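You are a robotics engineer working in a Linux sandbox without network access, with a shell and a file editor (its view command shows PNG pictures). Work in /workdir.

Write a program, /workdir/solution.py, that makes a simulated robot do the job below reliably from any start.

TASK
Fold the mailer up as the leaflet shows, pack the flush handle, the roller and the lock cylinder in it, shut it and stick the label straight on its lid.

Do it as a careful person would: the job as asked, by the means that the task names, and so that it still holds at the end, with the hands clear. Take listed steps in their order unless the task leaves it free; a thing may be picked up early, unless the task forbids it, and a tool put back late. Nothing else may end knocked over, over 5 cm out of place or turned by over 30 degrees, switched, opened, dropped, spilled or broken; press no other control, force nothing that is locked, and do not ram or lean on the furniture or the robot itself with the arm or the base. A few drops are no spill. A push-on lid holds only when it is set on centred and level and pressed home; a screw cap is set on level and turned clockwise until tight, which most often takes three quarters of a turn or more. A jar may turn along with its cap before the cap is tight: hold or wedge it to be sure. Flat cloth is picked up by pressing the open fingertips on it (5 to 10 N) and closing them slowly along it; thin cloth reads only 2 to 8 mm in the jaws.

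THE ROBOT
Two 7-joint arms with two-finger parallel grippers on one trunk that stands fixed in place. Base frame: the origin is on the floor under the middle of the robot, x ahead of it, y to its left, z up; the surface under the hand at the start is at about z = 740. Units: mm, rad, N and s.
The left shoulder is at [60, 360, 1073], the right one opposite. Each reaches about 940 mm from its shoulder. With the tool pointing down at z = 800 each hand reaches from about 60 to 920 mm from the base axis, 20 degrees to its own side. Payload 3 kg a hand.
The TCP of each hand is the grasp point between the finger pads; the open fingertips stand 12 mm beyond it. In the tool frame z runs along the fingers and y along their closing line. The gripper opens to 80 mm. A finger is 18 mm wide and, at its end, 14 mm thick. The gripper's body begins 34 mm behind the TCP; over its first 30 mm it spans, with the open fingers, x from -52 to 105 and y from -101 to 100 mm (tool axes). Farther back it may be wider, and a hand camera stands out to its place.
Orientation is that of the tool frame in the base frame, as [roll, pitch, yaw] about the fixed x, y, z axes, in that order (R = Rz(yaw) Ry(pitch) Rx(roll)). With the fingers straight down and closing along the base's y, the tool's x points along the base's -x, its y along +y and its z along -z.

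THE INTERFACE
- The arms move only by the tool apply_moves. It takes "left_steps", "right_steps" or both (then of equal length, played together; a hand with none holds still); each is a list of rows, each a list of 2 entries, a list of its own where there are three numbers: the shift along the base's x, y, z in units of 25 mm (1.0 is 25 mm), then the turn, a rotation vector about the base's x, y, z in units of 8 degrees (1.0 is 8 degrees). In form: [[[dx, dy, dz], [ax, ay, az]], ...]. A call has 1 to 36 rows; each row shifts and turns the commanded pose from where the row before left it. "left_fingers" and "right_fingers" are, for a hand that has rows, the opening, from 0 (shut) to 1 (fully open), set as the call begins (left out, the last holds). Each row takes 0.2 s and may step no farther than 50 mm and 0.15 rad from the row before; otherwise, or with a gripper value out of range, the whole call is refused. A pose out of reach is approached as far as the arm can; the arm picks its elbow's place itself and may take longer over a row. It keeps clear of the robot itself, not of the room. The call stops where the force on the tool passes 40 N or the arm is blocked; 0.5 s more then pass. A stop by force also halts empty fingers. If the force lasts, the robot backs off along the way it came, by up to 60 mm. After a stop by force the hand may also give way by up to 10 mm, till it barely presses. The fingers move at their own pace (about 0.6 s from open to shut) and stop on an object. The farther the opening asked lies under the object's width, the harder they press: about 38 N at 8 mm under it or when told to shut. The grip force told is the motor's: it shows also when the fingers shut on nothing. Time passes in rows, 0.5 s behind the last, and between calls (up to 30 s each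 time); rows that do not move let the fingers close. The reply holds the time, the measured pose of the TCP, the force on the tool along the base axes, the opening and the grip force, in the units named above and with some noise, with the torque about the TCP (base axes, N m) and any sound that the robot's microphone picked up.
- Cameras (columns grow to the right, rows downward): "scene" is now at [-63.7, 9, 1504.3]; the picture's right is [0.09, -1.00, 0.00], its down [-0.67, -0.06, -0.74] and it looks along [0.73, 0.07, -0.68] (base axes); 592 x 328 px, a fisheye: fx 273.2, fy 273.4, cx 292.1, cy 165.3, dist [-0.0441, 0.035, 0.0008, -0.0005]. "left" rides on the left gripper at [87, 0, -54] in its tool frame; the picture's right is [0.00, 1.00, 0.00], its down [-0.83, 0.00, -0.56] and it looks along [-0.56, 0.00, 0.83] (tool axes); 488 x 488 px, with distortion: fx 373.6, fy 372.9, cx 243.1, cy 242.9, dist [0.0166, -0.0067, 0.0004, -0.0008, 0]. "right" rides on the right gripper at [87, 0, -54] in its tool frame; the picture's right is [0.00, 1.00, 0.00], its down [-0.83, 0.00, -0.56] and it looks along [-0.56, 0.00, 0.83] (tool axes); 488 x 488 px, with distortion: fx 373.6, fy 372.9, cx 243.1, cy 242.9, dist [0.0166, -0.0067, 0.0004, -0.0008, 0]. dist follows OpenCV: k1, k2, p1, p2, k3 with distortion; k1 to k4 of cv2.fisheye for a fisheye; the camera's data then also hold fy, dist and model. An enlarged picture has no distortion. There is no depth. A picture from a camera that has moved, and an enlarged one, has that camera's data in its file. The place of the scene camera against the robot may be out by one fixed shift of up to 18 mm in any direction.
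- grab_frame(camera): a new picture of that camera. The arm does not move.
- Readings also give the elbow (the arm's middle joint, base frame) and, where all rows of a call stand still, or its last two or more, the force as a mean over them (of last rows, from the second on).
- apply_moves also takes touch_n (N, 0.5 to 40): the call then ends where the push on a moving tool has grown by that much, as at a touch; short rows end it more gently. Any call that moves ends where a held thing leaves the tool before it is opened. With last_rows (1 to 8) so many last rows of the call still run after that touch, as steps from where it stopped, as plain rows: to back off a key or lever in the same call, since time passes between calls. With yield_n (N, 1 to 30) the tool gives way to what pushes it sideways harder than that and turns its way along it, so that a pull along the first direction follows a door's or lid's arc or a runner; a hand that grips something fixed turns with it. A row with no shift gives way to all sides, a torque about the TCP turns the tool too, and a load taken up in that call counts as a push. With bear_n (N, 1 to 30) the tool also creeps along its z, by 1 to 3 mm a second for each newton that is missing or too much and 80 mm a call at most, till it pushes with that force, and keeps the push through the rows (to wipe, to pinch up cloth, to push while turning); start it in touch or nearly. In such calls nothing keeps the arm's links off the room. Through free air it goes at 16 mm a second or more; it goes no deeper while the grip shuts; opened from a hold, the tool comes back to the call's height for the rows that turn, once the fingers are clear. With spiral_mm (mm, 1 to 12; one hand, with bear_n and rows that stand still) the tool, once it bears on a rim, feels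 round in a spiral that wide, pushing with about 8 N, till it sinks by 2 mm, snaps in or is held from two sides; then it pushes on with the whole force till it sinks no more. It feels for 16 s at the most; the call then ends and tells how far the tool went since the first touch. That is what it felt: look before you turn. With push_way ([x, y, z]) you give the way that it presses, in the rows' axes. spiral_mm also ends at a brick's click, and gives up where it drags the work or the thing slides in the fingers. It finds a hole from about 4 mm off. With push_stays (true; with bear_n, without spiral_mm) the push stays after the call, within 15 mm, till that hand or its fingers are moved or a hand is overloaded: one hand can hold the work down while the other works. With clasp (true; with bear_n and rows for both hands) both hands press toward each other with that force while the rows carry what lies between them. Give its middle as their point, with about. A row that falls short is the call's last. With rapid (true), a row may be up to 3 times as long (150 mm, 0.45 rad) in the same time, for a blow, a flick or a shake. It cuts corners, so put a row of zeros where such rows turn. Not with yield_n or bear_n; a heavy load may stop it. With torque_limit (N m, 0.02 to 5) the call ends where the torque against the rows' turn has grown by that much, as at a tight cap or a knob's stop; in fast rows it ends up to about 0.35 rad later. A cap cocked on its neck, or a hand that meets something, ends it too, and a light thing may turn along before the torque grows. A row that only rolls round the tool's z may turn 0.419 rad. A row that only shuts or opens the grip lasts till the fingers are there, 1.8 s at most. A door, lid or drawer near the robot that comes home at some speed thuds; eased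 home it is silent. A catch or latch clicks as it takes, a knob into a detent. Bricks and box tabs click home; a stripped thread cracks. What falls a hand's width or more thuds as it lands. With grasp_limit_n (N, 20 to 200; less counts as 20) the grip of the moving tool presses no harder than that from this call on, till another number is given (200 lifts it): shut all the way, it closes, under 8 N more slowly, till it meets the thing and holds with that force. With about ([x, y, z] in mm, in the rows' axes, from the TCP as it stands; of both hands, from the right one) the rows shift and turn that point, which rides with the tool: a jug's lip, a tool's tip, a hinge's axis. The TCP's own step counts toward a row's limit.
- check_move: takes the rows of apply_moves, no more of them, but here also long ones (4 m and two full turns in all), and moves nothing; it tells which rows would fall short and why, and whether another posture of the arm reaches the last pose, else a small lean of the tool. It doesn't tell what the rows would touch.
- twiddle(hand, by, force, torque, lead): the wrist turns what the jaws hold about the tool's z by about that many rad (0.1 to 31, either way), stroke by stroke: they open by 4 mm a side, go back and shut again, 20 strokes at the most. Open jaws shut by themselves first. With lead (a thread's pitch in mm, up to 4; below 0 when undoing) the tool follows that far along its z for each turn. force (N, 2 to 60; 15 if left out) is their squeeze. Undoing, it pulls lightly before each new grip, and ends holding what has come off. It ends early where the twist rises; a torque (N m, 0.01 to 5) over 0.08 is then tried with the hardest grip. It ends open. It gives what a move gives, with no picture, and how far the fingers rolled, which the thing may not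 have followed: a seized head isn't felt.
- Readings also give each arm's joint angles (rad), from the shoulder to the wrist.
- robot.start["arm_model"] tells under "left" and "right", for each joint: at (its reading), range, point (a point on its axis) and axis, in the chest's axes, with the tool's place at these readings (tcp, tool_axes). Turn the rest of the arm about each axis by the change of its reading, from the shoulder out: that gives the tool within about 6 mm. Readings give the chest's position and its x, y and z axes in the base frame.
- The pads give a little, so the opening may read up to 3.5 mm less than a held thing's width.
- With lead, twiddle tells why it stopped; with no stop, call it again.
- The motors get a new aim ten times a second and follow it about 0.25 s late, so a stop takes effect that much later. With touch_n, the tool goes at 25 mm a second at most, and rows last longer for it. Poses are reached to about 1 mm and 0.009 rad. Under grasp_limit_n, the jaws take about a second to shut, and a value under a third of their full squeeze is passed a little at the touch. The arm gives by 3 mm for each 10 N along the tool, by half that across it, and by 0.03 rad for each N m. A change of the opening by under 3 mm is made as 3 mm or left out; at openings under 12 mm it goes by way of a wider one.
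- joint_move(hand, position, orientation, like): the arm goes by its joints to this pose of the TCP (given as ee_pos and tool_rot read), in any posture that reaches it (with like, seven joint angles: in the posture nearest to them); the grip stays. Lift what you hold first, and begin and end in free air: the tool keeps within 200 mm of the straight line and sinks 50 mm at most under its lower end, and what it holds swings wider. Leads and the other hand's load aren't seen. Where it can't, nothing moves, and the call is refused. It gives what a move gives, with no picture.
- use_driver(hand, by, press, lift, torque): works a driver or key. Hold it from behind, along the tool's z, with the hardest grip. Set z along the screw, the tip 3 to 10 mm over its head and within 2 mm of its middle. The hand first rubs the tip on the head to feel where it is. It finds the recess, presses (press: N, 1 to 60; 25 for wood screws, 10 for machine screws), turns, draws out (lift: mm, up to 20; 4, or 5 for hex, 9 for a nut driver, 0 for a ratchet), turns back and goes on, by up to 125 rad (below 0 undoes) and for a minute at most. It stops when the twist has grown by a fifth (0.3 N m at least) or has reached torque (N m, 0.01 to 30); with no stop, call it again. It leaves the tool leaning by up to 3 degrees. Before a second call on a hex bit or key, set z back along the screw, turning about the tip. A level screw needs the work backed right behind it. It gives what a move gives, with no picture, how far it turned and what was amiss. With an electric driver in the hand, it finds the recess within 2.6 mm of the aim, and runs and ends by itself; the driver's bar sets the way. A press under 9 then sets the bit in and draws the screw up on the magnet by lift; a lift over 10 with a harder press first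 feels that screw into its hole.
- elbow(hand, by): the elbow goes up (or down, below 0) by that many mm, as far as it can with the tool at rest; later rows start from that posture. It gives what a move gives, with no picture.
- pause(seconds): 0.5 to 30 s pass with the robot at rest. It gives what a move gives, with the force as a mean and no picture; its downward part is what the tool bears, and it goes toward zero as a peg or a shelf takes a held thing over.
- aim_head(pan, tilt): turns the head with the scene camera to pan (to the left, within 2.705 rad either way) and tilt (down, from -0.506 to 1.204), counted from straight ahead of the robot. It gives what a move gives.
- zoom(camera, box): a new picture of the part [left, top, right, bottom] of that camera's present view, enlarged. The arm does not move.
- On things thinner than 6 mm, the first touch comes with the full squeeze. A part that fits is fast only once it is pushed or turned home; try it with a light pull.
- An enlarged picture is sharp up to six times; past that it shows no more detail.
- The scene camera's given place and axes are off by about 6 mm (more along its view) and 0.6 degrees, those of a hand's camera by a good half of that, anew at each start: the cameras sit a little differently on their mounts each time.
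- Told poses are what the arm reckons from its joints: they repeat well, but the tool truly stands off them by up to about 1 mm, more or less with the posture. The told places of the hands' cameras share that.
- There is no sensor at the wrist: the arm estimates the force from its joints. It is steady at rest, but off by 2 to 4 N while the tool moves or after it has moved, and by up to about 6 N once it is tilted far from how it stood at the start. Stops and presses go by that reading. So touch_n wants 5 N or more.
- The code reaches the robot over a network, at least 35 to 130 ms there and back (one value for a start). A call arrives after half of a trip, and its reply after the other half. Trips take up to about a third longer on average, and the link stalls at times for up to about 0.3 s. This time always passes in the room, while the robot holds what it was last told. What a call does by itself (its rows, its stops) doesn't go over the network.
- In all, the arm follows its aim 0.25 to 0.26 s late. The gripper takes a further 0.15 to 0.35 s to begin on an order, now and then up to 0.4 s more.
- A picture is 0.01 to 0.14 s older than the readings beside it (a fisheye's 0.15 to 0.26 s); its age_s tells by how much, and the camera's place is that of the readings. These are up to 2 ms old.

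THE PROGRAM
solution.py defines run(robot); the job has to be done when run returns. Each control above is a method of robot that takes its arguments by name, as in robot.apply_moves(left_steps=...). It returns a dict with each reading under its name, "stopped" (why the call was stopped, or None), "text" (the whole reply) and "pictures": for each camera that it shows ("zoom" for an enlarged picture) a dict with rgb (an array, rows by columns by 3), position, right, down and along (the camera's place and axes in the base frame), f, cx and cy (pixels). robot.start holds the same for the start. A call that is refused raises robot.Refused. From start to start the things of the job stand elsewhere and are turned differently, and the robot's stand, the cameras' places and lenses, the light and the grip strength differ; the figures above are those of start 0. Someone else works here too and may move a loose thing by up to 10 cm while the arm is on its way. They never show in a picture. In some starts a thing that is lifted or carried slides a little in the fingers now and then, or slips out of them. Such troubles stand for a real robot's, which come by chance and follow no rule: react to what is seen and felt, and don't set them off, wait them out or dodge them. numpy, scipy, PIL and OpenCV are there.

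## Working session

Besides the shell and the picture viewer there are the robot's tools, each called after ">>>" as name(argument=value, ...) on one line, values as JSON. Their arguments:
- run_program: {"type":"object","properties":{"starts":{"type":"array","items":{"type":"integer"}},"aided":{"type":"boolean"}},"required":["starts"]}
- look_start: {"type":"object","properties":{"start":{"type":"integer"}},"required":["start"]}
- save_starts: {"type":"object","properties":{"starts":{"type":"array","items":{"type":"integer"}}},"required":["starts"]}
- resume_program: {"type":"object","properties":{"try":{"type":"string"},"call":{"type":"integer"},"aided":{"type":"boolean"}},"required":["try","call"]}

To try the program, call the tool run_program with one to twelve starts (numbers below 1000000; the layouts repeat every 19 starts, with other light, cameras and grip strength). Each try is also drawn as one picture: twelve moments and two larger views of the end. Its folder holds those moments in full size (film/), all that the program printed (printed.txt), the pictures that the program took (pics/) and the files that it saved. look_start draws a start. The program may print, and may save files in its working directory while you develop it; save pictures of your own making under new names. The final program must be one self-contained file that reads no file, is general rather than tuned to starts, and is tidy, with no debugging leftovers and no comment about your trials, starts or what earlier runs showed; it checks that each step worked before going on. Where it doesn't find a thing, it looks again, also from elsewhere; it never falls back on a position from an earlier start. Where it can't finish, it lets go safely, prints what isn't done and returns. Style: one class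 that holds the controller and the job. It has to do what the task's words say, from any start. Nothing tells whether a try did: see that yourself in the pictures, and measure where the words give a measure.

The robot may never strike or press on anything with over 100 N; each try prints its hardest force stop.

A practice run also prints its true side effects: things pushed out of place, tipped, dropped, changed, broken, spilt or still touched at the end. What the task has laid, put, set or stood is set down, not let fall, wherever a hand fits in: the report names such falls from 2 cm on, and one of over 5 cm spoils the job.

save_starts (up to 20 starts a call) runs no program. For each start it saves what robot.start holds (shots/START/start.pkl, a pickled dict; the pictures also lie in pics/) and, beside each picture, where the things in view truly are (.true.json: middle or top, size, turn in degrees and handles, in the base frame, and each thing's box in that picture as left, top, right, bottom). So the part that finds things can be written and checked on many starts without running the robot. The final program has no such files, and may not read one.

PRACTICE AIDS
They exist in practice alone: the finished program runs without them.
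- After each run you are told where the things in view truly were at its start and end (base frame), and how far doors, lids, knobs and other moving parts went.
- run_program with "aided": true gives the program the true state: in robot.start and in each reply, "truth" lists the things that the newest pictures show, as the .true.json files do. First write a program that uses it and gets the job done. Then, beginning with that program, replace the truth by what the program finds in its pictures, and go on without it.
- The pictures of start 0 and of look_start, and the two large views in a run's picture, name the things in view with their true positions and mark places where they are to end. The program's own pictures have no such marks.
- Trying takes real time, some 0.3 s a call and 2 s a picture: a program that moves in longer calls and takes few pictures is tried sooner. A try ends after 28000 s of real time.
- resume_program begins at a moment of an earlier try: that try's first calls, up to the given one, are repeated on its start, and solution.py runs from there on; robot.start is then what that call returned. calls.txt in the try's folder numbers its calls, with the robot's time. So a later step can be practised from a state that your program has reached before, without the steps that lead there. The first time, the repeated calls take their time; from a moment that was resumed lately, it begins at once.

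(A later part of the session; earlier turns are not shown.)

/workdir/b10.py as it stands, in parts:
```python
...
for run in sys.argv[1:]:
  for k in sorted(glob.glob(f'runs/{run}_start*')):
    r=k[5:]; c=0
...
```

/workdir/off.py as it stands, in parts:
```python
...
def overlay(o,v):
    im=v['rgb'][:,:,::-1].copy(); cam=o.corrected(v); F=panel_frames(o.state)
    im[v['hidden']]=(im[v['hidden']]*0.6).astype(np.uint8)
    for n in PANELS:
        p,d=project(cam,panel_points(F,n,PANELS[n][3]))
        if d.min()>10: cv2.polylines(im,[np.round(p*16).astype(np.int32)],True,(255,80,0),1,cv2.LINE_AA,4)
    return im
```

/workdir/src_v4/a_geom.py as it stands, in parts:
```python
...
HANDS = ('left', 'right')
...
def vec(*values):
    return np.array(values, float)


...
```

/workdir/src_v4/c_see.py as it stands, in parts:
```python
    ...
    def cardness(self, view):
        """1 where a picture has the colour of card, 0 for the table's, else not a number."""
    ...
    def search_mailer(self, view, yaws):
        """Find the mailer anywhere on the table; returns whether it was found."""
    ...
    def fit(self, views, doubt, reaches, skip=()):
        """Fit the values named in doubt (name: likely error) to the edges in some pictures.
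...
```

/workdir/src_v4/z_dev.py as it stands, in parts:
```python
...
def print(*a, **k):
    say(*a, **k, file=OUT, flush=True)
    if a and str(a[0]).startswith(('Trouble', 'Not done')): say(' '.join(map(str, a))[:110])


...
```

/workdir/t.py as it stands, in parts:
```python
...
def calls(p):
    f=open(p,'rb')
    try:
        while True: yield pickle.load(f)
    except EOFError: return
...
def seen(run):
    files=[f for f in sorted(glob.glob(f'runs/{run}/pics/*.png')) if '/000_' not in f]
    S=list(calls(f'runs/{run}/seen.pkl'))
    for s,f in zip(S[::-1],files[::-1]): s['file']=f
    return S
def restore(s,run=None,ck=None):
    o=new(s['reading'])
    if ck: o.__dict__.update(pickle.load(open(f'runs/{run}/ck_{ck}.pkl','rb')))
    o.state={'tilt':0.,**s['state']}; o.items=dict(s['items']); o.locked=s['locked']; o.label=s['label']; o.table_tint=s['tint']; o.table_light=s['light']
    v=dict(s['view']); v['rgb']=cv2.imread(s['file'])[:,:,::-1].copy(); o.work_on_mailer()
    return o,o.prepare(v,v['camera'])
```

```bash
cd /workdir && cat src/z_dev.py; cat lg.sh c2.py t.py; ls runs | tail -20
```

```text
import pickle, base64, zlib, time, traceback
np.set_printoptions(precision=1, suppress=True, linewidth=200)


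LOG = open('calls.pkl', 'wb'); SEEN = open('seen.pkl', 'wb'); OUT = open('log.txt', 'w'); say = print
def print(*a, **k):
    say(*a, **k, file=OUT, flush=True)
    if a and str(a[0]).startswith(('Trouble', 'Not done')): say(' '.join(map(str, a))[:110])


class Counter:
    def __init__(s, robot, n): s._r = robot; s.n = n; s.truth = {}; s.start = robot.start; s.Refused = robot.Refused; s.upd(robot.start)
    def upd(s, r):
        s.fresh = {t['name']: t for t in r.get('truth') or []}; s.truth.update(s.fresh)
    def __getattr__(s, name):
        def call(**k):
            s.n += 1
            try: r = getattr(s._r, name)(**k)
            except s.Refused as e: print('  [%d] REFUSED' % s.n, name, str(e)[:160]); raise
            if name in ('zoom', 'grab_frame'): s.upd(r)
            elif name != 'check_move': pickle.dump((s.n, name, k, {a: b for a, b in r.items() if a not in ('pictures', 'truth', 'arm_model')}, where()), LOG); LOG.flush()
            if name == 'check_move': s.check = ' '.join('%s: %s' % (h, str(r.get(h + ' hand would fall short'))[:110]) for h in HANDS if r.get(h + ' hand would fall short'))
            return r
        return call


def where(frames=None):
    names = [f for f in (frames or traceback.extract_stack()) if f.name not in ('move', 'run', 'call', 'take', 'where', 'script', 'attempt', '<module>', '<lambda>', 'st', 'act') and f.filename == where.__code__.co_filename]
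    return ' < '.join('%s:%d' % (f.name, f.lineno) for f in names[::-1][:4])
def true_name(n): return 'mailer ' + {'front': 'front wall', 'back': 'back wall', 'tuck': 'tuck flap'}.get(n, n.replace('wing', 'lid wing').replace('outer', 'outer wall').replace('inner', 'inner wall').replace('top', 'wall top'))
def short(n): return n.replace('left ', 'L').replace('right ', 'R').replace('front ear', 'fe').replace('back ear', 'be')


class Dev(MailerJob):
    KEEP = ('state', 'aim', 'table_tint', 'table_light', 'items', 'overview', 'label', 'edge', 'table', 'room', 'head_room', 'off_way', 'origin', 'heading', 'work', 'shown', 'backdrop', 'locked', 'fetched', 'taken', 'hold')
    shown = {}

    def force(s, h): return s.heading.inv().apply(s.reading[h + '_force'])

    def st(s, tag, end='\n'):
        print('  [%d] %s' % (s.robot.n, tag), ' | '.join('%s p%s e%s F%s o%.1f q%s' % (h[0], s.to_work(s.measured(h))[0].round(), s.heading.inv().apply(s.measured(h)[0] - s.aim[h][0]), s.force(h).round(), s.opening(h), s.joints(h)) for h in HANDS if not s.parked(h)), end=end)

    def take(s, r):
        super().take(r)
        if r['stopped']: s.st('STOP ' + r['stopped'][:90] + ' @ ' + where() + '\n       ')
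        for l in r['text'].splitlines():
            if 'short' in l or 'reach' in l: print('  [%d] !' % s.robot.n, l[:200], where())
        if 'heard' in r['text']: print('  [%d]' % s.robot.n, [l for l in r['text'].splitlines() if 'heard' in l][0][:60], where())

    def move(s, paths=None, *a, **k):
        ok = super().move(paths, *a, **k)
        lag = max(np.linalg.norm(s.measured(h)[0] - s.aim[h][0]) for h in HANDS)
        if lag > 14 or VERBOSE: s.st('lag ' + where())
        for h in HANDS:
            if paths and h in paths:
                e = s.follow(h, s.joints(h), [s.measured(h)])[1]
                if e < 0.45: print('  [%d] ease %s %.2f' % (s.robot.n, h, e), s.joints(h), where())
        return ok

    def park_in(s, h, posture):
        super().park_in(h, posture)
        print('  [%d] posture %s %d off %.2f' % (s.robot.n, h, [p is posture for p in POSTURES].index(True), np.abs(s.joints(h) - s.parked_joints(h, posture)).max()))

    def suit(s, h, path):
        r = super().suit(h, path); e = s.ease(h, path)
        if e < 0.7 or not r: print('  [%d] suit %s %.2f' % (s.robot.n, h, e), r, s.to_base(path[0])[0].round(), where())
        return r

    def can_reach(s, p):
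        ok = super().can_reach(p)
        if not ok: print('  [%d] unreachable' % s.robot.n, s.robot.check)
        return ok

    def true_state(s, T=None):
        T = T or s.robot.fresh; out = {n: T[true_name(n)]['now'] for n in CREASES if true_name(n) in T}
        if 'mailer' in T: out.update(x=T['mailer']['centre'][0], y=T['mailer']['centre'][1], yaw=T['mailer']['yaw'], tilt=T['mailer']['tilt'])
        return out

    def picture(s, camera, around=None):
        s.view = super().picture(camera, around); s.view['n'] = s.robot.n
        pickle.dump(dict(view={k: v for k, v in s.view.items() if k not in ('rgb', 'chroma', 'hidden')}, state=dict(s.state), truth=s.robot.fresh, where=where(), items=dict(s.items), locked=set(s.locked), label=s.label,
                         reading={k: v for k, v in s.reading.items() if k not in ('pictures', 'truth', 'arm_model')}, tint=s.table_tint, light=s.table_light), SEEN); SEEN.flush()
        return s.view

    def ang(s, tag='', cams=('scene',)):
        t = {}
        for c in cams: s.robot.grab_frame(camera=c); t.update(s.true_state())
        loc = s.to_work((vec(t['x'], t['y'], TABLE), NEUTRAL))[0][:2] if 'x' in t else ''
        print('  [%d] %s true:' % (s.robot.n, tag), loc, t.get('yaw'), t.get('tilt'), ' '.join('%s=%d' % (short(n), round(t[n])) for n in CREASES if n in t and abs(t[n] - s.shown.get(n, 0)) > 1.5))
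        s.shown = {**s.shown, **t}

    def measure(s, views, changed=()):
        s.share = super().measure(views, changed); return s.share

    def look(s, changed=(), more=()):
        before = dict(s.state); T = dict(s.robot.fresh) if more else {}
        try: super().look(changed, more)
        finally:
            t = s.true_state({**T, **s.robot.fresh})
            if not t:
                print('  [%d] look %.2f' % (s.robot.n, s.share), s.mailer_place(), ' '.join('%s=%d' % (short(n), round(s.state[n])) for n in CREASES if abs(s.state[n] - s.shown.get(n, 0)) > 2.5)); s.shown = dict(s.state)
            else:
                d = [wrap(s.state[k] - t[k]) for k in ('x', 'y', 'yaw')] if 'x' in t else []
                print('  [%d] look %.2f moved%s err%s' % (s.robot.n, s.share, vec(*[wrap(t.get(k, s.state[k]) - before[k]) for k in ('x', 'y', 'yaw')]), np.array(d)), 'tilt%d' % t['tilt'] if t.get('tilt') else '',
                      ' '.join('%s=%d(%+d)' % (short(n), round(t[n]), round(s.state[n] - t[n])) for n in CREASES if n in t and (n in changed or abs(t[n] - s.shown.get(n, 0)) > 3.5 or abs(s.state[n] - t[n]) > 6)))
                s.shown = {**s.shown, **t}

    def unmoved(s):
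        r = super().unmoved()
        if not r: print('  [%d] NOT unmoved' % s.robot.n, s.mailer_place(), [s.true_state().get(k) for k in ('x', 'y', 'yaw')], where())
        return r

    def locate(s, name):
        r = super().locate(name); t = s.robot.truth.get(name)
        if t and (VERBOSE or r > 4 or np.linalg.norm(s.items[name][:2] - t['centre'][:2]) > 7):
            print('  [%d] locate' % s.robot.n, name, s.items[name], 'changed %.0f' % r, 'err', s.items[name][:2] - t['centre'][:2], '%.0f' % wrap(s.items[name][2] - t['yaw'], 180))
        return r

    def in_tray(s, name):
        r = super().in_tray(name); t = s.robot.fresh.get(name)
        print('  [%d] in_tray' % s.robot.n, name, r, t and (s.to_work((vec(*t['centre']), ACROSS))[0], t['tilt'], round(wrap(t['yaw'] - s.state['yaw'], 180))))
        return r

    def find_label(s, view, height, allowed=1):
        r = super().find_label(view, height, allowed); t = s.robot.fresh.get('label')
        print('  [%d] label' % s.robot.n, height, r, t and (s.to_work((vec(*t['centre']), ACROSS))[0] if height < 70 else t['centre'], t['yaw'], t['tilt'], 'rel %.0f' % wrap(t['yaw'] - s.true_state().get('yaw', 0))), 'mine %.1f' % wrap(r[2] - s.state['yaw']) if r is not None else '')
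        return r

    def lay_label(s): print('  hold', s.hold); super().lay_label()

    def cages(s, way):
        r = super().cages(way); print('  cages', len(way), r[:2]); return r

    def plan_places(s):
        way, work = super().plan_places(); print('  edge', s.edge, 'start', way[0], 'stage', way[-1], 'work', work, len(way)); return way, work

    def spare_place(s, name, lean):
        s.spot = super().spare_place(name, lean); print('  [%d] aside' % s.robot.n, name, s.items[name], s.spot, lean); return s.spot

    def save(s, name):
        d = {k: getattr(s, k) for k in s.KEEP if hasattr(s, k)}
        if d.get('overview'): d['overview'] = {**{k: v for k, v in d['overview'].items() if k not in ('chroma', 'card', 'hidden', 'dark')}, 'rgb': np.zeros(d['overview']['rgb'].shape, np.uint8)}
        d.update(n=s.robot.n, arms=s.arms, chest=s.chest, step=name)
        pickle.dump(d, open('ck_%s.pkl' % name, 'wb'))

    def attempt(s, name, action, goals):
        i = [n for n, _, _ in MailerJob.steps(s)].index(name)
        s.save('%02d' % i); print('%02d %s @%d t=%.0f cpu=%.0f' % (i, name, s.robot.n, s.reading['time'], time.process_time()))
        def act():
            try: action()
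            except Trouble as e:
                print('  [%d] raised at' % s.robot.n, where(traceback.extract_tb(e.__traceback__))); raise
        return super().attempt(name, act, goals)

    def steps(s): return super().steps()[int(getattr(s, 'step', 0)):LAST + 1]


def run(robot):
    d = pickle.loads(zlib.decompress(base64.b64decode(CHECKPOINT))) if CHECKPOINT else {'n': 0}
    c = Counter(robot, d.pop('n'))
    if 'arms' in d: c.start = {**c.start, 'arm_model': d['arms']}
    job = Dev(c); job.__dict__.update(d)
    script(job)
    job.save('%02d' % (LAST + 1)); print('end @%d t=%.0f' % (job.robot.n, job.reading['time']))


def trace(j, cams=('scene',)):
    mv = j.move
    def move(*a, **k):
        ok = mv(*a, **k); j.st('m', ''); j.ang('', cams); return ok
    j.move = move


LAST = 99
def script(j): j.run()
# lg.sh RUN START [from-step]
sed -n "/^${3:-00} /,\$p" runs/$1_start$2/log.txt | grep -v "^  \[[0-9]*\] posture" | sed 's/:[0-9][0-9][0-9]*//g; s/ (1 is at the shoulder)//; s/; the commanded pose is now.* @/ @/; s/; the commanded pose is now.*//; s/suit < travel < //; s/approach < //' | cut -c1-${W:-190}
import sys
from t import *
run=sys.argv[1]; a,b=int(sys.argv[2]),int(sys.argv[3])
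for n,name,k,r,w in calls(f'runs/{run}/calls.pkl'):
    if a<=n<=b:
        print(n,name,len(k.get('left_steps',[])),{x:round(k[x]*80) for x in k if 'fingers' in x},'|',' | '.join('%s %s o%.1f F%s'%(h[0],np.round(r[h+'_ee_pos']),r[h+'_opening'],np.round(r[h+'_force'])) for h in (sys.argv[4:] or ['left'])),(r['stopped'] or '')[:50],w[:50])
from off import *
def calls(p):
    f=open(p,'rb')
    try:
        while True: yield pickle.load(f)
    except EOFError: return
if __name__=='__main__':
  for k in (0,1,4,5):
    st=pickle.load(open(f'shots/{k}/start.pkl','rb')); o=new(st); o.arms=st['arm_model']; o.chest=vec(*st['chest position'])
    prev=st
    print('start',k)
    for n,name,a,r,w in calls(f'runs/089_start{k}/calls.pkl'):
        if name=='apply_moves':
            for h in HANDS:
                steps=a[h+'_steps']
                if np.abs(np.array(steps)).sum()<0.1: continue
                o.reading=prev; p,R=o.measured(h); poses=[]
                for d,t in steps: p=p+25*np.array(d); R=Rotation.from_rotvec(8*np.array(t),degrees=True)*R; poses.append((p,R))
                q,e=o.follow(h,vec(*prev[h+'_joint angles']),poses); qt=vec(*r[h+'_joint angles'])
                if np.abs(q-qt).max()>0.12: print(n,h[0],np.round(prev[h+'_joint angles'],1),'->',qt.round(1),'pred',q.round(1),'e %.2f'%e,'dt %.1f/%.1f'%(r['time']-prev['time'],len(steps)*.2+.6))
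        prev=r
def seen(run):
    files=[f for f in sorted(glob.glob(f'runs/{run}/pics/*.png')) if '/000_' not in f]
    S=list(calls(f'runs/{run}/seen.pkl'))
    for s,f in zip(S[::-1],files[::-1]): s['file']=f
    return S
def restore(s,run=None,ck=None):
    o=new(s['reading'])
    if ck: o.__dict__.update(pickle.load(open(f'runs/{run}/ck_{ck}.pkl','rb')))
    o.state={'tilt':0.,**s['state']}; o.items=dict(s['items']); o.locked=s['locked']; o.label=s['label']; o.table_tint=s['tint']; o.table_light=s['light']
    v=dict(s['view']); v['rgb']=cv2.imread(s['file'])[:,:,::-1].copy(); o.work_on_mailer()
    return o,o.prepare(v,v['camera'])
091_start32
091_start34
092_start0
092_start12
092_start3
092_start5
092_start7
092_start9
093_start25
093_start27
093_start30
093_start33
093_start35
093_start36
093_start37
093_start38
093_start41
093_start42
093_start47
093_start50
```

```bash
cd /workdir && sh lg.sh 093 41; sh lg.sh 093 27 07; cat off.py
```

```text
00 finding the blank @0 t=0 cpu=1
  [18] raised at survey
Trouble in finding the blank: the pictures do not agree on the blank
  [36] raised at survey
Trouble in finding the blank: the pictures do not agree on the blank
  [54] raised at survey
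Trouble in finding the blank: the pictures do not agree on the blank
  [73] raised at survey
Trouble in finding the blank: the pictures do not agree on the blank
Not done: finding the blank, making room, creasing the right inner wall, creasing the left inner wall, creasing the front wall, folding the right back ear, folding the left back ear, raising
end @75 t=114
07 raising the front wall @192 t=364 cpu=15
  [207] look 0.89 moved[0.8 1.2 0.1] err[-0.2 -1.2  0.1]  Ltop=7(-7) Linner=83(+8) Rinner=84(+8)
08 standing the front wall upright @207 t=416 cpu=15
  [227] look 0.84 moved[-0.8 -1.8 -0.1] err[ 0.7 -0.5  0. ]  Ltop=7(-6) Linner=83(+9) Rfe=-1(+1) Rinner=74(+2)
Trouble in standing the front wall upright: not folded far enough: front
  [229] look 0.86 moved[-0.7  0.5 -0. ] err[ 1.2 -0.7  0.1]  Ltop=7(-6) Linner=83(+9) Rfe=-1(+0)
  [236] suit left 0.46 True [379. 125. 815.] pinch
  [249] look 0.88 moved[-1.2 -1.3 -0.1] err[-0.7 -1.5  0.4]  Ltop=7(-7) Linner=83(+8) Rfe=-1(-1)
09 folding the left front ear @249 t=524 cpu=19
  [269] look 0.88 moved[-0.3 -1.5  0.6] err[ 0.5 -0.7 -0.3]  Ltop=7(-7) Linner=83(+8)
10 folding the right front ear @269 t=571 cpu=19
  [277] suit right 0.59 True [ 390. -176.  830.] pinch
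  [290] look 0.84 moved[0.5 1.7 0.3] err[-0.3 -1.1 -0.2]  Linner=74(+2) Rfe=80(+2)
11 rolling up the right side @290 t=619 cpu=20
  [307] look 0.87 moved[ 0.3 -1.9  0.2] err[ 0.3 -0.8 -0.1]  front=82(-1) back=27(-1)
  [325] STOP stopped in row 3 (right hand): the held thing left the tool @ roll_side < fold_right_side
        l p[-120.   15.   36.] e[ 1.  -1.7  4.7] F[-1.  1.  2.] o2.7 q[-0.7  1.   1.1  2.3 -1.6  0.8  1.2] | r p[101.  -8.  38.] e[ 2.2 -0.3 -1. ] F[-0.  0.  2.] o17.2 q[-0.8  1.   1.1  2.4 
  [331] STOP stopped in row 1 (right hand): the force on the tool passed its limit at 40 N (the reading @ roll_side < fold_right_side
        l p[-119.   17.   36.] e[1.7 0.7 4.1] F[-1. -1.  1.] o2.7 q[-0.7  1.   1.1  2.3 -1.6  0.8  1.2] | r p[106.  -6.  30.] e[ 1.8  2.5 -6.3] F[-3.  3.  4.] o9.0 q[-0.8  0.9  1.1  2.4 -1.4
  [333] STOP stopped in row 1 (right hand): the force on the tool passed its limit at 40 N (the reading @ roll_side < fold_right_side
        l p[-119.   17.   36.] e[1.4 0.6 4.1] F[-1. -1.  3.] o2.7 q[-0.7  1.   1.1  2.3 -1.6  0.8  1.3] | r p[106.  -5.  30.] e[ 1.3  2.5 -6.4] F[1. 1. 2.] o9.0 q[-0.8  0.9  1.1  2.4 -1.4  0
  [336] STOP stopped in row 2 (right hand): the force on the tool passed its limit at 40 N (the reading @ roll_side < fold_right_side
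        l p[-119.   17.   36.] e[1.6 0.5 4.1] F[-1.  1.  2.] o2.7 q[-0.7  1.   1.1  2.3 -1.6  0.8  1.3] | r p[105.  -5.  30.] e[ 1.   3.2 -5.5] F[ 1. -1.  4.] o10.6 q[-0.8  0.9  1.1  2.4 -1.
  [339] STOP stopped in row 1 (right hand): the force on the tool passed its limit at 40 N (the reading @ roll_side < fold_right_side
        l p[-120.   17.   36.] e[1.3 0.1 4.4] F[-0.  1.  2.] o2.7 q[-0.7  1.   1.1  2.3 -1.6  0.8  1.2] | r p[106.  -4.  30.] e[ 1.5  3.6 -6.4] F[-0.  0.  1.] o9.0 q[-0.8  0.9  1.1  2.4 -1.4
  [342] raised at roll_side < fold_right_side
Trouble in rolling up the right side: the right wall did not click home
  [347] look 0.81 moved[-1.3 -2.2 -0.9] err[-0.9 -0.   0.6]  Router=49(+1) Rtop=33(+7) Rinner=76(-4)
  [352] STOP stopped in row 1 (right hand): the force on the tool passed its limit at 40 N (the reading @ pinch < hold_front < fold_right_side
        r p[ 68. -57.  59.] e[-0.4  0.   8.9] F[1. 2. 0.] o16.1 q[-1.2  1.4  1.1  2.6 -1.8  0.7 -0.2]
  [352] raised at pinch < hold_front < fold_right_side
Trouble in rolling up the right side: stopped in row 1 (right hand): the force on the tool passed its limit at 40 N (the readings are from after the stop)
  [358] look 0.82 moved[  1.9 -27.    0.4] err[-1.9 -0.6  0.4]  Rbe=94(-2) Router=51(+0) Rtop=39(+9) Rinner=71(+1)
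  [368] raised at check_grip < pinch < raise_back_wall < fold_right_side
Trouble in rolling up the right side: the card is not in the fingers
  [375] look 0.04 moved[74.9 -2.4 26.6] err[-74.9   2.4 -26.6] tilt42 front=68(+14) back=42(+1) Lbe=62(+8) Lfe=80(+1)
Trouble in rolling up the right side: the mailer does not look as it should
Not done: rolling up the right side, rolling up the left side, folding the tuck, folding the left wing, folding the right wing, packing the flush handle, packing the roller, packing the lock
end @377 t=785
# offline harness
import json,pickle,glob,time,sys
exec(open('/workdir/src/a_geom.py').read())
np.set_printoptions(precision=2,suppress=True,linewidth=200)
exec(''.join(open(f).read() for f in sorted(glob.glob('/workdir/src/[b-g]_*.py'))))
ARMS=pickle.load(open('/workdir/shots/8/start.pkl','rb'))['arm_model']
class Off(MailerJob):
    def __init__(s): s.work_in(0,0,-90)
from dev import load
def measured(s,h): return np.array(s.reading[h+'_ee_pos']), Rotation.from_euler('xyz',s.reading[h+'_tool_rot'])
Off.measured=measured
def new(reading=None):
    o=Off(); o.arms=ARMS; o.chest=vec(0,0,1073); o.reading=reading; o.table_tint={}; o.table_light={}; o.items={}
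    o.state={'x':450.,'y':0.,'yaw':-90.,'tilt':0.,**{n:0. for n in CREASES},**{(c,i):0. for c in ('scene',)+HANDS for i in range(6)}}
    return o
def shot(k):
    st=pickle.load(open(f'/workdir/shots/{k}/start.pkl','rb')); o=new(st)
    T={}
    for c in ('left','right','scene'): T.update({t['name']:t for t in json.load(open(f'/workdir/shots/{k}/pics/000_{c}.true.json'))['things']})
    return o,T
def overlay(o,v):
    im=v['rgb'][:,:,::-1].copy(); cam=o.corrected(v); F=panel_frames(o.state)
    im[v['hidden']]=(im[v['hidden']]*0.6).astype(np.uint8)
    for n in PANELS:
        p,d=project(cam,panel_points(F,n,PANELS[n][3]))
        if d.min()>10: cv2.polylines(im,[np.round(p*16).astype(np.int32)],True,(255,80,0),1,cv2.LINE_AA,4)
    return im
```

```bash
cd /workdir && cat > e1.py <<'EOF'
from t import *
run=sys.argv[1]
S=seen(run)[:6]
views=[]
for s in S:
    o,v=restore(s); views.append(v); print(s['file'],s['where'],{k:round(s['state'][k],1) for k in ('x','y','yaw')}, s['truth'].get('mailer',{}).get('centre'),s['truth'].get('mailer',{}).get('yaw'))
print(o.table_tint,o.table_light)
o.backdrop=None
mounts = {(hand, i): 3.5 if i < 3 else 0.35 for hand in HANDS for i in range(6)}
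head = {('scene', i): 20 if i < 3 else 0.8 for i in range(6)}
place = {'x': 10, 'y': 10, 'yaw': 4}
views=views[1:]
self=o
true = dict(self.state)
self.search_mailer(views[-1], [true['yaw']])
shift = vec(true['x'] - self.state['x'], true['y'] - self.state['y'], 0) @ views[-1]['axes']
self.state = {**true, **{('scene', i): shift[i] for i in range(3)}}
print(self.fit(views[-1:], head, (14, 8, 4)))
print(self.fit(views, {**place, **mounts, **head}, (3, 2, 2)))
print([self.fit([view], {'x': 0.1}, (3,)) for view in views])
print({k:round(v,1) for k,v in o.state.items() if v})
ims=[]
for v in views:
    im=overlay(o,v); c=np.nan_to_num(o.cardness(v),nan=.5); c=cv2.cvtColor(np.uint8(c*255),cv2.COLOR_GRAY2BGR)
    ims.append(np.vstack([cv2.resize(im,(400,400)),cv2.resize(c,(400,400))]))
cv2.imwrite('v.png',np.hstack(ims))
EOF
python3 e1.py 093_start41
```

```text
runs/093_start41/pics/003_scene.png picture:2057 < survey:1012 {'x': 480.0, 'y': -50.0, 'yaw': -90.0} [476.0, -72.0, 741.0] 133.0
runs/093_start41/pics/006_left.png picture:2057 < view_from:1002 < survey:1019 {'x': 480.0, 'y': -76.0, 'yaw': 130.0} [476.0, -72.0, 741.0] 133.0
runs/093_start41/pics/010_left.png picture:2057 < view_from:1002 < survey:1019 {'x': 476.0, 'y': -76.0, 'yaw': np.float64(134.0)} [476.0, -72.0, 741.0] 133.0
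runs/093_start41/pics/015_right.png picture:2057 < view_from:1002 < survey:1019 {'x': 476.0, 'y': -76.0, 'yaw': np.float64(134.0)} [476.0, -72.0, 741.0] 133.0
runs/093_start41/pics/019_right.png picture:2057 < view_from:1002 < survey:1019 {'x': 472.0, 'y': -68.0, 'yaw': np.float64(134.0)} [476.0, -72.0, 741.0] 133.0
runs/093_start41/pics/021_zoom.png picture:2057 < mailer_picture:682 < survey:1026 {'x': np.float64(476.1), 'y': np.float64(-72.7), 'yaw': np.float64(132.7)} [476.0, -72.0, 741.0] 133.0
{'scene': array([0.06, 0.13], dtype=float32), 'left': array([0.06, 0.13], dtype=float32), 'right': array([0.06, 0.12], dtype=float32)} {'scene': np.float32(5.103603), 'left': np.float32(5.0948315), 'right': np.float32(5.135395)}
0.9215116279069767
0.7668631303208906
[np.float64(0.5100671140939598), np.float64(0.8401360544217688), np.float64(0.8976109215017065), np.float64(0.822742474916388), np.float64(0.9011627906976745)]
{'x': np.float64(476.0), 'y': np.float64(-72.7), 'yaw': np.float64(132.6), ('scene', 0): np.float64(9.6), ('scene', 1): np.float64(5.1), ('scene', 2): np.float64(19.7), ('scene', 3): np.float64(0.2), ('scene', 4): np.float64(-0.6), ('scene', 5): np.float64(-0.0), ('left', 0): np.float64(-2.9), ('left', 1): np.float64(4.2), ('left', 2): np.float64(4.5), ('left', 3): np.float64(0.1), ('left', 4): np.float64(0.5), ('left', 5): np.float64(0.2), ('right', 0): np.float64(1.1), ('right', 1): np.float64(0.5), ('right', 2): np.float64(-2.1), ('right', 3): np.float64(-0.3), ('right', 4): np.float64(0.1), ('right', 5): np.float64(-0.0)}
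```

View /workdir/v.png

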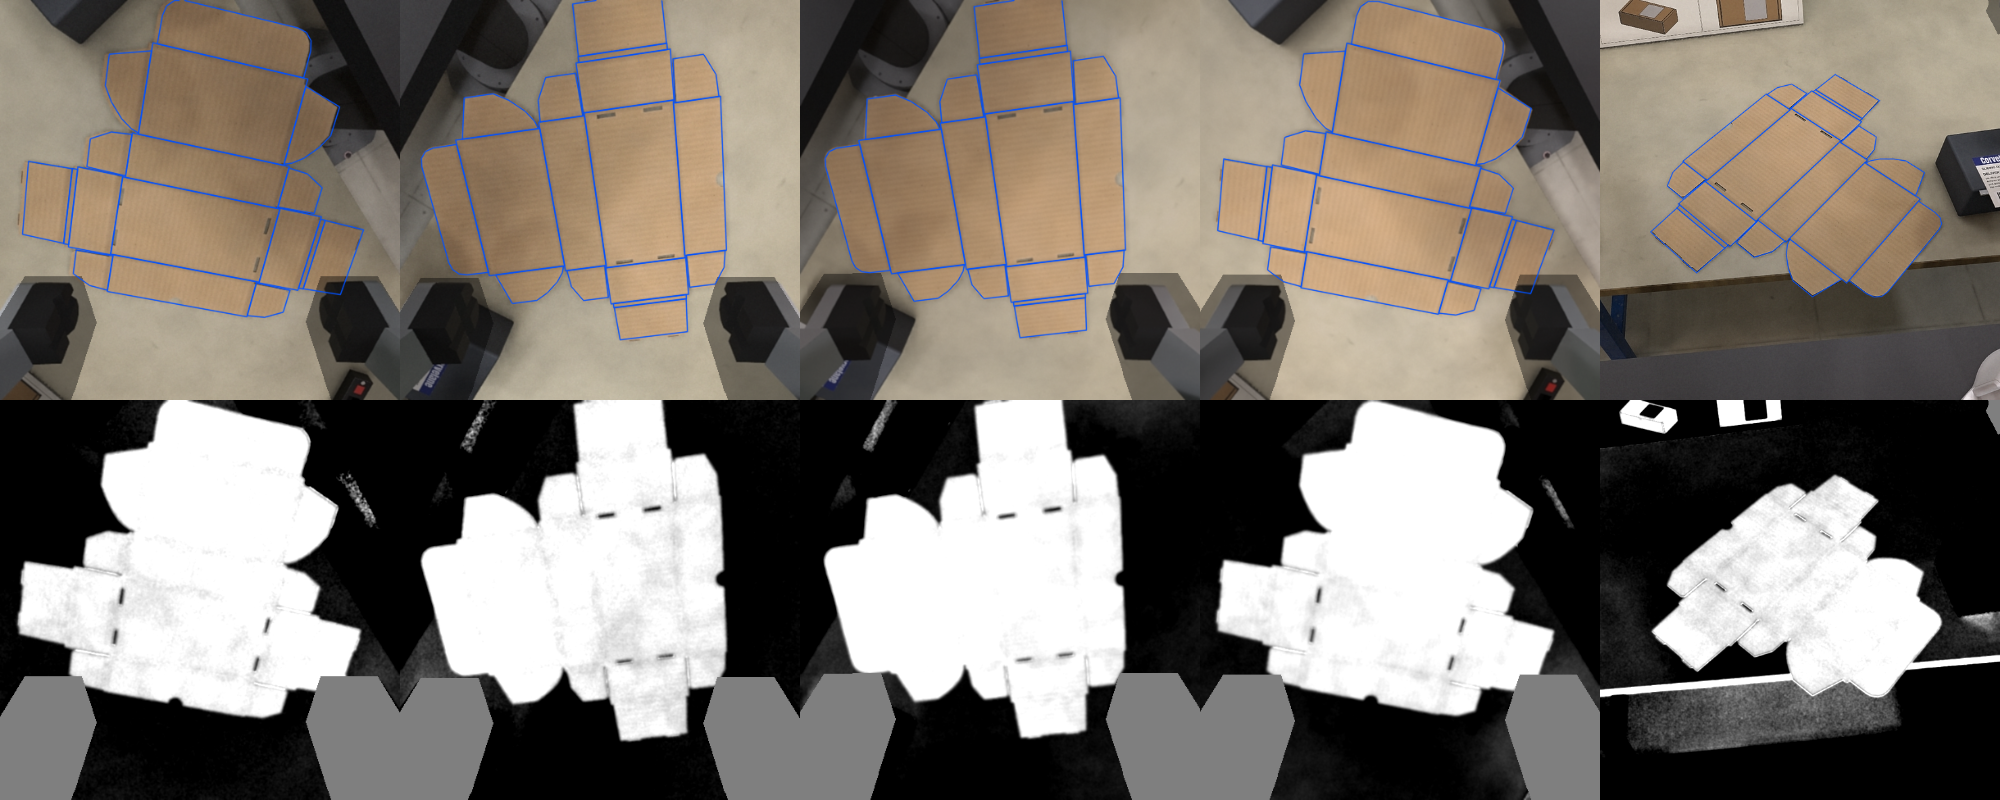

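```bash
cd /workdir && cat >> e1.py <<'EOF'
base=dict(o.state)
for v in views[:4]:
    o.state={**base,**dict.fromkeys(mounts,0.)}
    h=v['camera']
    r=o.fit([v],{k:x for k,x in mounts.items() if k[0]==h},(14,8,4,2))
    print(h,r,[round(o.state[h,i],1) for i in range(6)],v.get('age_s'),v['position'])
o.state={**base,**dict.fromkeys(mounts,0.)}
print(o.fit(views[:4],{**place,**mounts},(14,8,4,2)),[round(o.state[k],1) for k in mounts],[o.fit([view], {'x': 0.1}, (3,)) for view in views])
o.state={**base,**dict.fromkeys(mounts,0.)}
print(o.fit(views[:4],{**place,**mounts},(20,14,14,8,8,4,2)),[round(o.state[k],1) for k in mounts],[o.fit([view], {'x': 0.1}, (3,)) for view in views])
for n,name,k,r,w in calls(f'runs/{run}/calls.pkl'):
    if n<16: print(n,name,len(k.get('left_steps',[])),r['time'],r['left_ee_pos'],r['left_tool_rot'],r['left_joint angles'],r['left_force'])
EOF
python3 e1.py 093_start41 | tail -18
```

```text
{'scene': array([0.06, 0.13], dtype=float32), 'left': array([0.06, 0.13], dtype=float32), 'right': array([0.06, 0.12], dtype=float32)} {'scene': np.float32(5.103603), 'left': np.float32(5.0948315), 'right': np.float32(5.135395)}
0.9215116279069767
0.7668631303208906
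[np.float64(0.5100671140939598), np.float64(0.8401360544217688), np.float64(0.8976109215017065), np.float64(0.822742474916388), np.float64(0.9011627906976745)]
{'x': np.float64(476.0), 'y': np.float64(-72.7), 'yaw': np.float64(132.6), ('scene', 0): np.float64(9.6), ('scene', 1): np.float64(5.1), ('scene', 2): np.float64(19.7), ('scene', 3): np.float64(0.2), ('scene', 4): np.float64(-0.6), ('scene', 5): np.float64(-0.0), ('left', 0): np.float64(-2.9), ('left', 1): np.float64(4.2), ('left', 2): np.float64(4.5), ('left', 3): np.float64(0.1), ('left', 4): np.float64(0.5), ('left', 5): np.float64(0.2), ('right', 0): np.float64(1.1), ('right', 1): np.float64(0.5), ('right', 2): np.float64(-2.1), ('right', 3): np.float64(-0.3), ('right', 4): np.float64(0.1), ('right', 5): np.float64(-0.0)}
left 0.7728813559322034 [np.float64(3.0), np.float64(2.2), np.float64(5.3), np.float64(-0.2), np.float64(0.3), np.float64(0.2)] 0.016 [ 382.9 -192.1 1147.8]
left 0.8282828282828283 [np.float64(-0.9), np.float64(3.9), np.float64(4.7), np.float64(0.2), np.float64(0.2), np.float64(0.0)] 0.027 [ 381.4  -25.3 1147.9]
right 0.8556701030927835 [np.float64(0.1), np.float64(2.8), np.float64(-2.0), np.float64(-0.1), np.float64(0.2), np.float64(0.0)] 0.044 [ 381.2  -27.5 1147.4]
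right 0.782608695652174 [np.float64(1.6), np.float64(-0.6), np.float64(-2.1), np.float64(-0.4), np.float64(0.0), np.float64(-0.0)] 0.048 [ 378.2 -186.9 1147.2]
0.7360406091370558 [np.float64(-1.7), np.float64(3.3), np.float64(4.7), np.float64(0.0), np.float64(0.3), np.float64(0.2), np.float64(1.2), np.float64(1.1), np.float64(-2.0), np.float64(-0.3), np.float64(0.1), np.float64(-0.0)] [np.float64(0.5100671140939598), np.float64(0.8605442176870748), np.float64(0.8907849829351536), np.float64(0.8294314381270903), np.float64(0.9098837209302325)]
0.7377326565143824 [np.float64(-1.7), np.float64(3.3), np.float64(4.7), np.float64(0.0), np.float64(0.4), np.float64(0.2), np.float64(1.2), np.float64(1.2), np.float64(-2.0), np.float64(-0.3), np.float64(0.1), np.float64(-0.0)] [np.float64(0.5167785234899329), np.float64(0.847457627118644), np.float64(0.8877551020408163), np.float64(0.8260869565217391), np.float64(0.9098837209302325)]
1 aim_head 0 1.2 [471.3, 281.1, 1079.3] [3.141, 0.005, 3.138] [0.075, -0.401, 0.106, 2.466, 0.045, 1.07, 0.148] [0.0, 0.0, 0.0]
2 apply_moves 10 3.8 [480.3, 400.0, 980.1] [-3.14, 0.002, -3.138] [-0.038, -0.244, -0.058, 2.599, -0.017, 0.785, -0.079] [-2.5, -0.5, 0.4]
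5 apply_moves 18 8.6 [419.2, -139.8, 1067.9] [3.14, -0.353, -2.185] [0.391, 0.183, 0.501, 1.911, 0.302, 0.997, 1.682] [-3.0, 2.1, -0.6]
8 apply_moves 18 13.2 [417.6, -78.4, 1068.5] [-3.138, -0.347, 2.18] [0.363, 0.328, 0.613, 1.66, -0.176, 1.564, 0.054] [-0.9, -0.2, 0.9]
10 apply_moves 14 16.9 [480.2, 400.7, 979.4] [3.14, -0.002, -3.138] [-0.161, -0.243, 0.066, 2.597, 0.019, 0.787, -0.106] [-1.5, 0.3, 0.5]
12 apply_moves 14 20.4 [480.1, 400.5, 979.4] [3.138, -0.002, -3.138] [-0.161, -0.243, 0.066, 2.597, 0.019, 0.787, -0.106] [-1.4, 0.4, -0.7]
15 apply_moves 18 24.9 [480.1, 400.5, 979.4] [3.138, -0.002, -3.138] [-0.161, -0.243, 0.066, 2.597, 0.019, 0.787, -0.106] [-0.9, 0.0, -1.6]
```

```bash
cd /workdir && cat > e2.py <<'EOF'
from t import *
import re
run=sys.argv[1]; names=sys.argv[2].split(',')
def true_name(n): return 'mailer ' + {'front': 'front wall', 'back': 'back wall', 'tuck': 'tuck flap'}.get(n, n.replace('wing', 'lid wing').replace('outer', 'outer wall').replace('inner', 'inner wall').replace('top', 'wall top'))
for d in sorted(glob.glob(f'runs/{run}_start*')):
    S=list(calls(d+'/seen.pkl')); steps=[(int(m[2]),m[1]) for m in re.finditer(r'^(\d\d) .* @(\d+)',open(d+'/log.txt').read(),re.M)]
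    out=[];last=None
    for s,nx in zip(S,S[1:]):
        if 'review' not in s['where']: continue
        st=[k for n,k in steps if n<s['view']['n']][-1]
        if not (sys.argv[3]<=st<=sys.argv[4]): continue
        out.append(st+':'+','.join('%.0f(%.0f)'%(s['truth'].get(true_name(n),{}).get('now',np.nan),nx['state'][n]) for n in names))
    print(d[5:],' '.join(out))
EOF
python3 e2.py 093 front 04 12; python3 e2.py 091 front 04 12;  python3 e2.py 090 front 04 12; python3 e2.py 093 "right front ear,left front ear,right back ear,left back ear" 10 10
```

```text
093_start25 
093_start27 
093_start30 
093_start33 
093_start35 
093_start36 
093_start37 
093_start38 
093_start41 
093_start42 
093_start47 
093_start50 
091_start19 
091_start20 
091_start21 
091_start22 
091_start23 
091_start24 
091_start26 
091_start28 
091_start29 
091_start31 
091_start32 
091_start34 
090_start0 
090_start1 
090_start10 
090_start11 
090_start2 
090_start3 
090_start4 12:nan(90)
090_start5 
090_start6 
090_start7 
090_start8 12:nan(90)
090_start9 
093_start25 
093_start27 
093_start30 
093_start33 
093_start35 
093_start36 
093_start37 
093_start38 
093_start41 
093_start42 
093_start47 
093_start50 
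```

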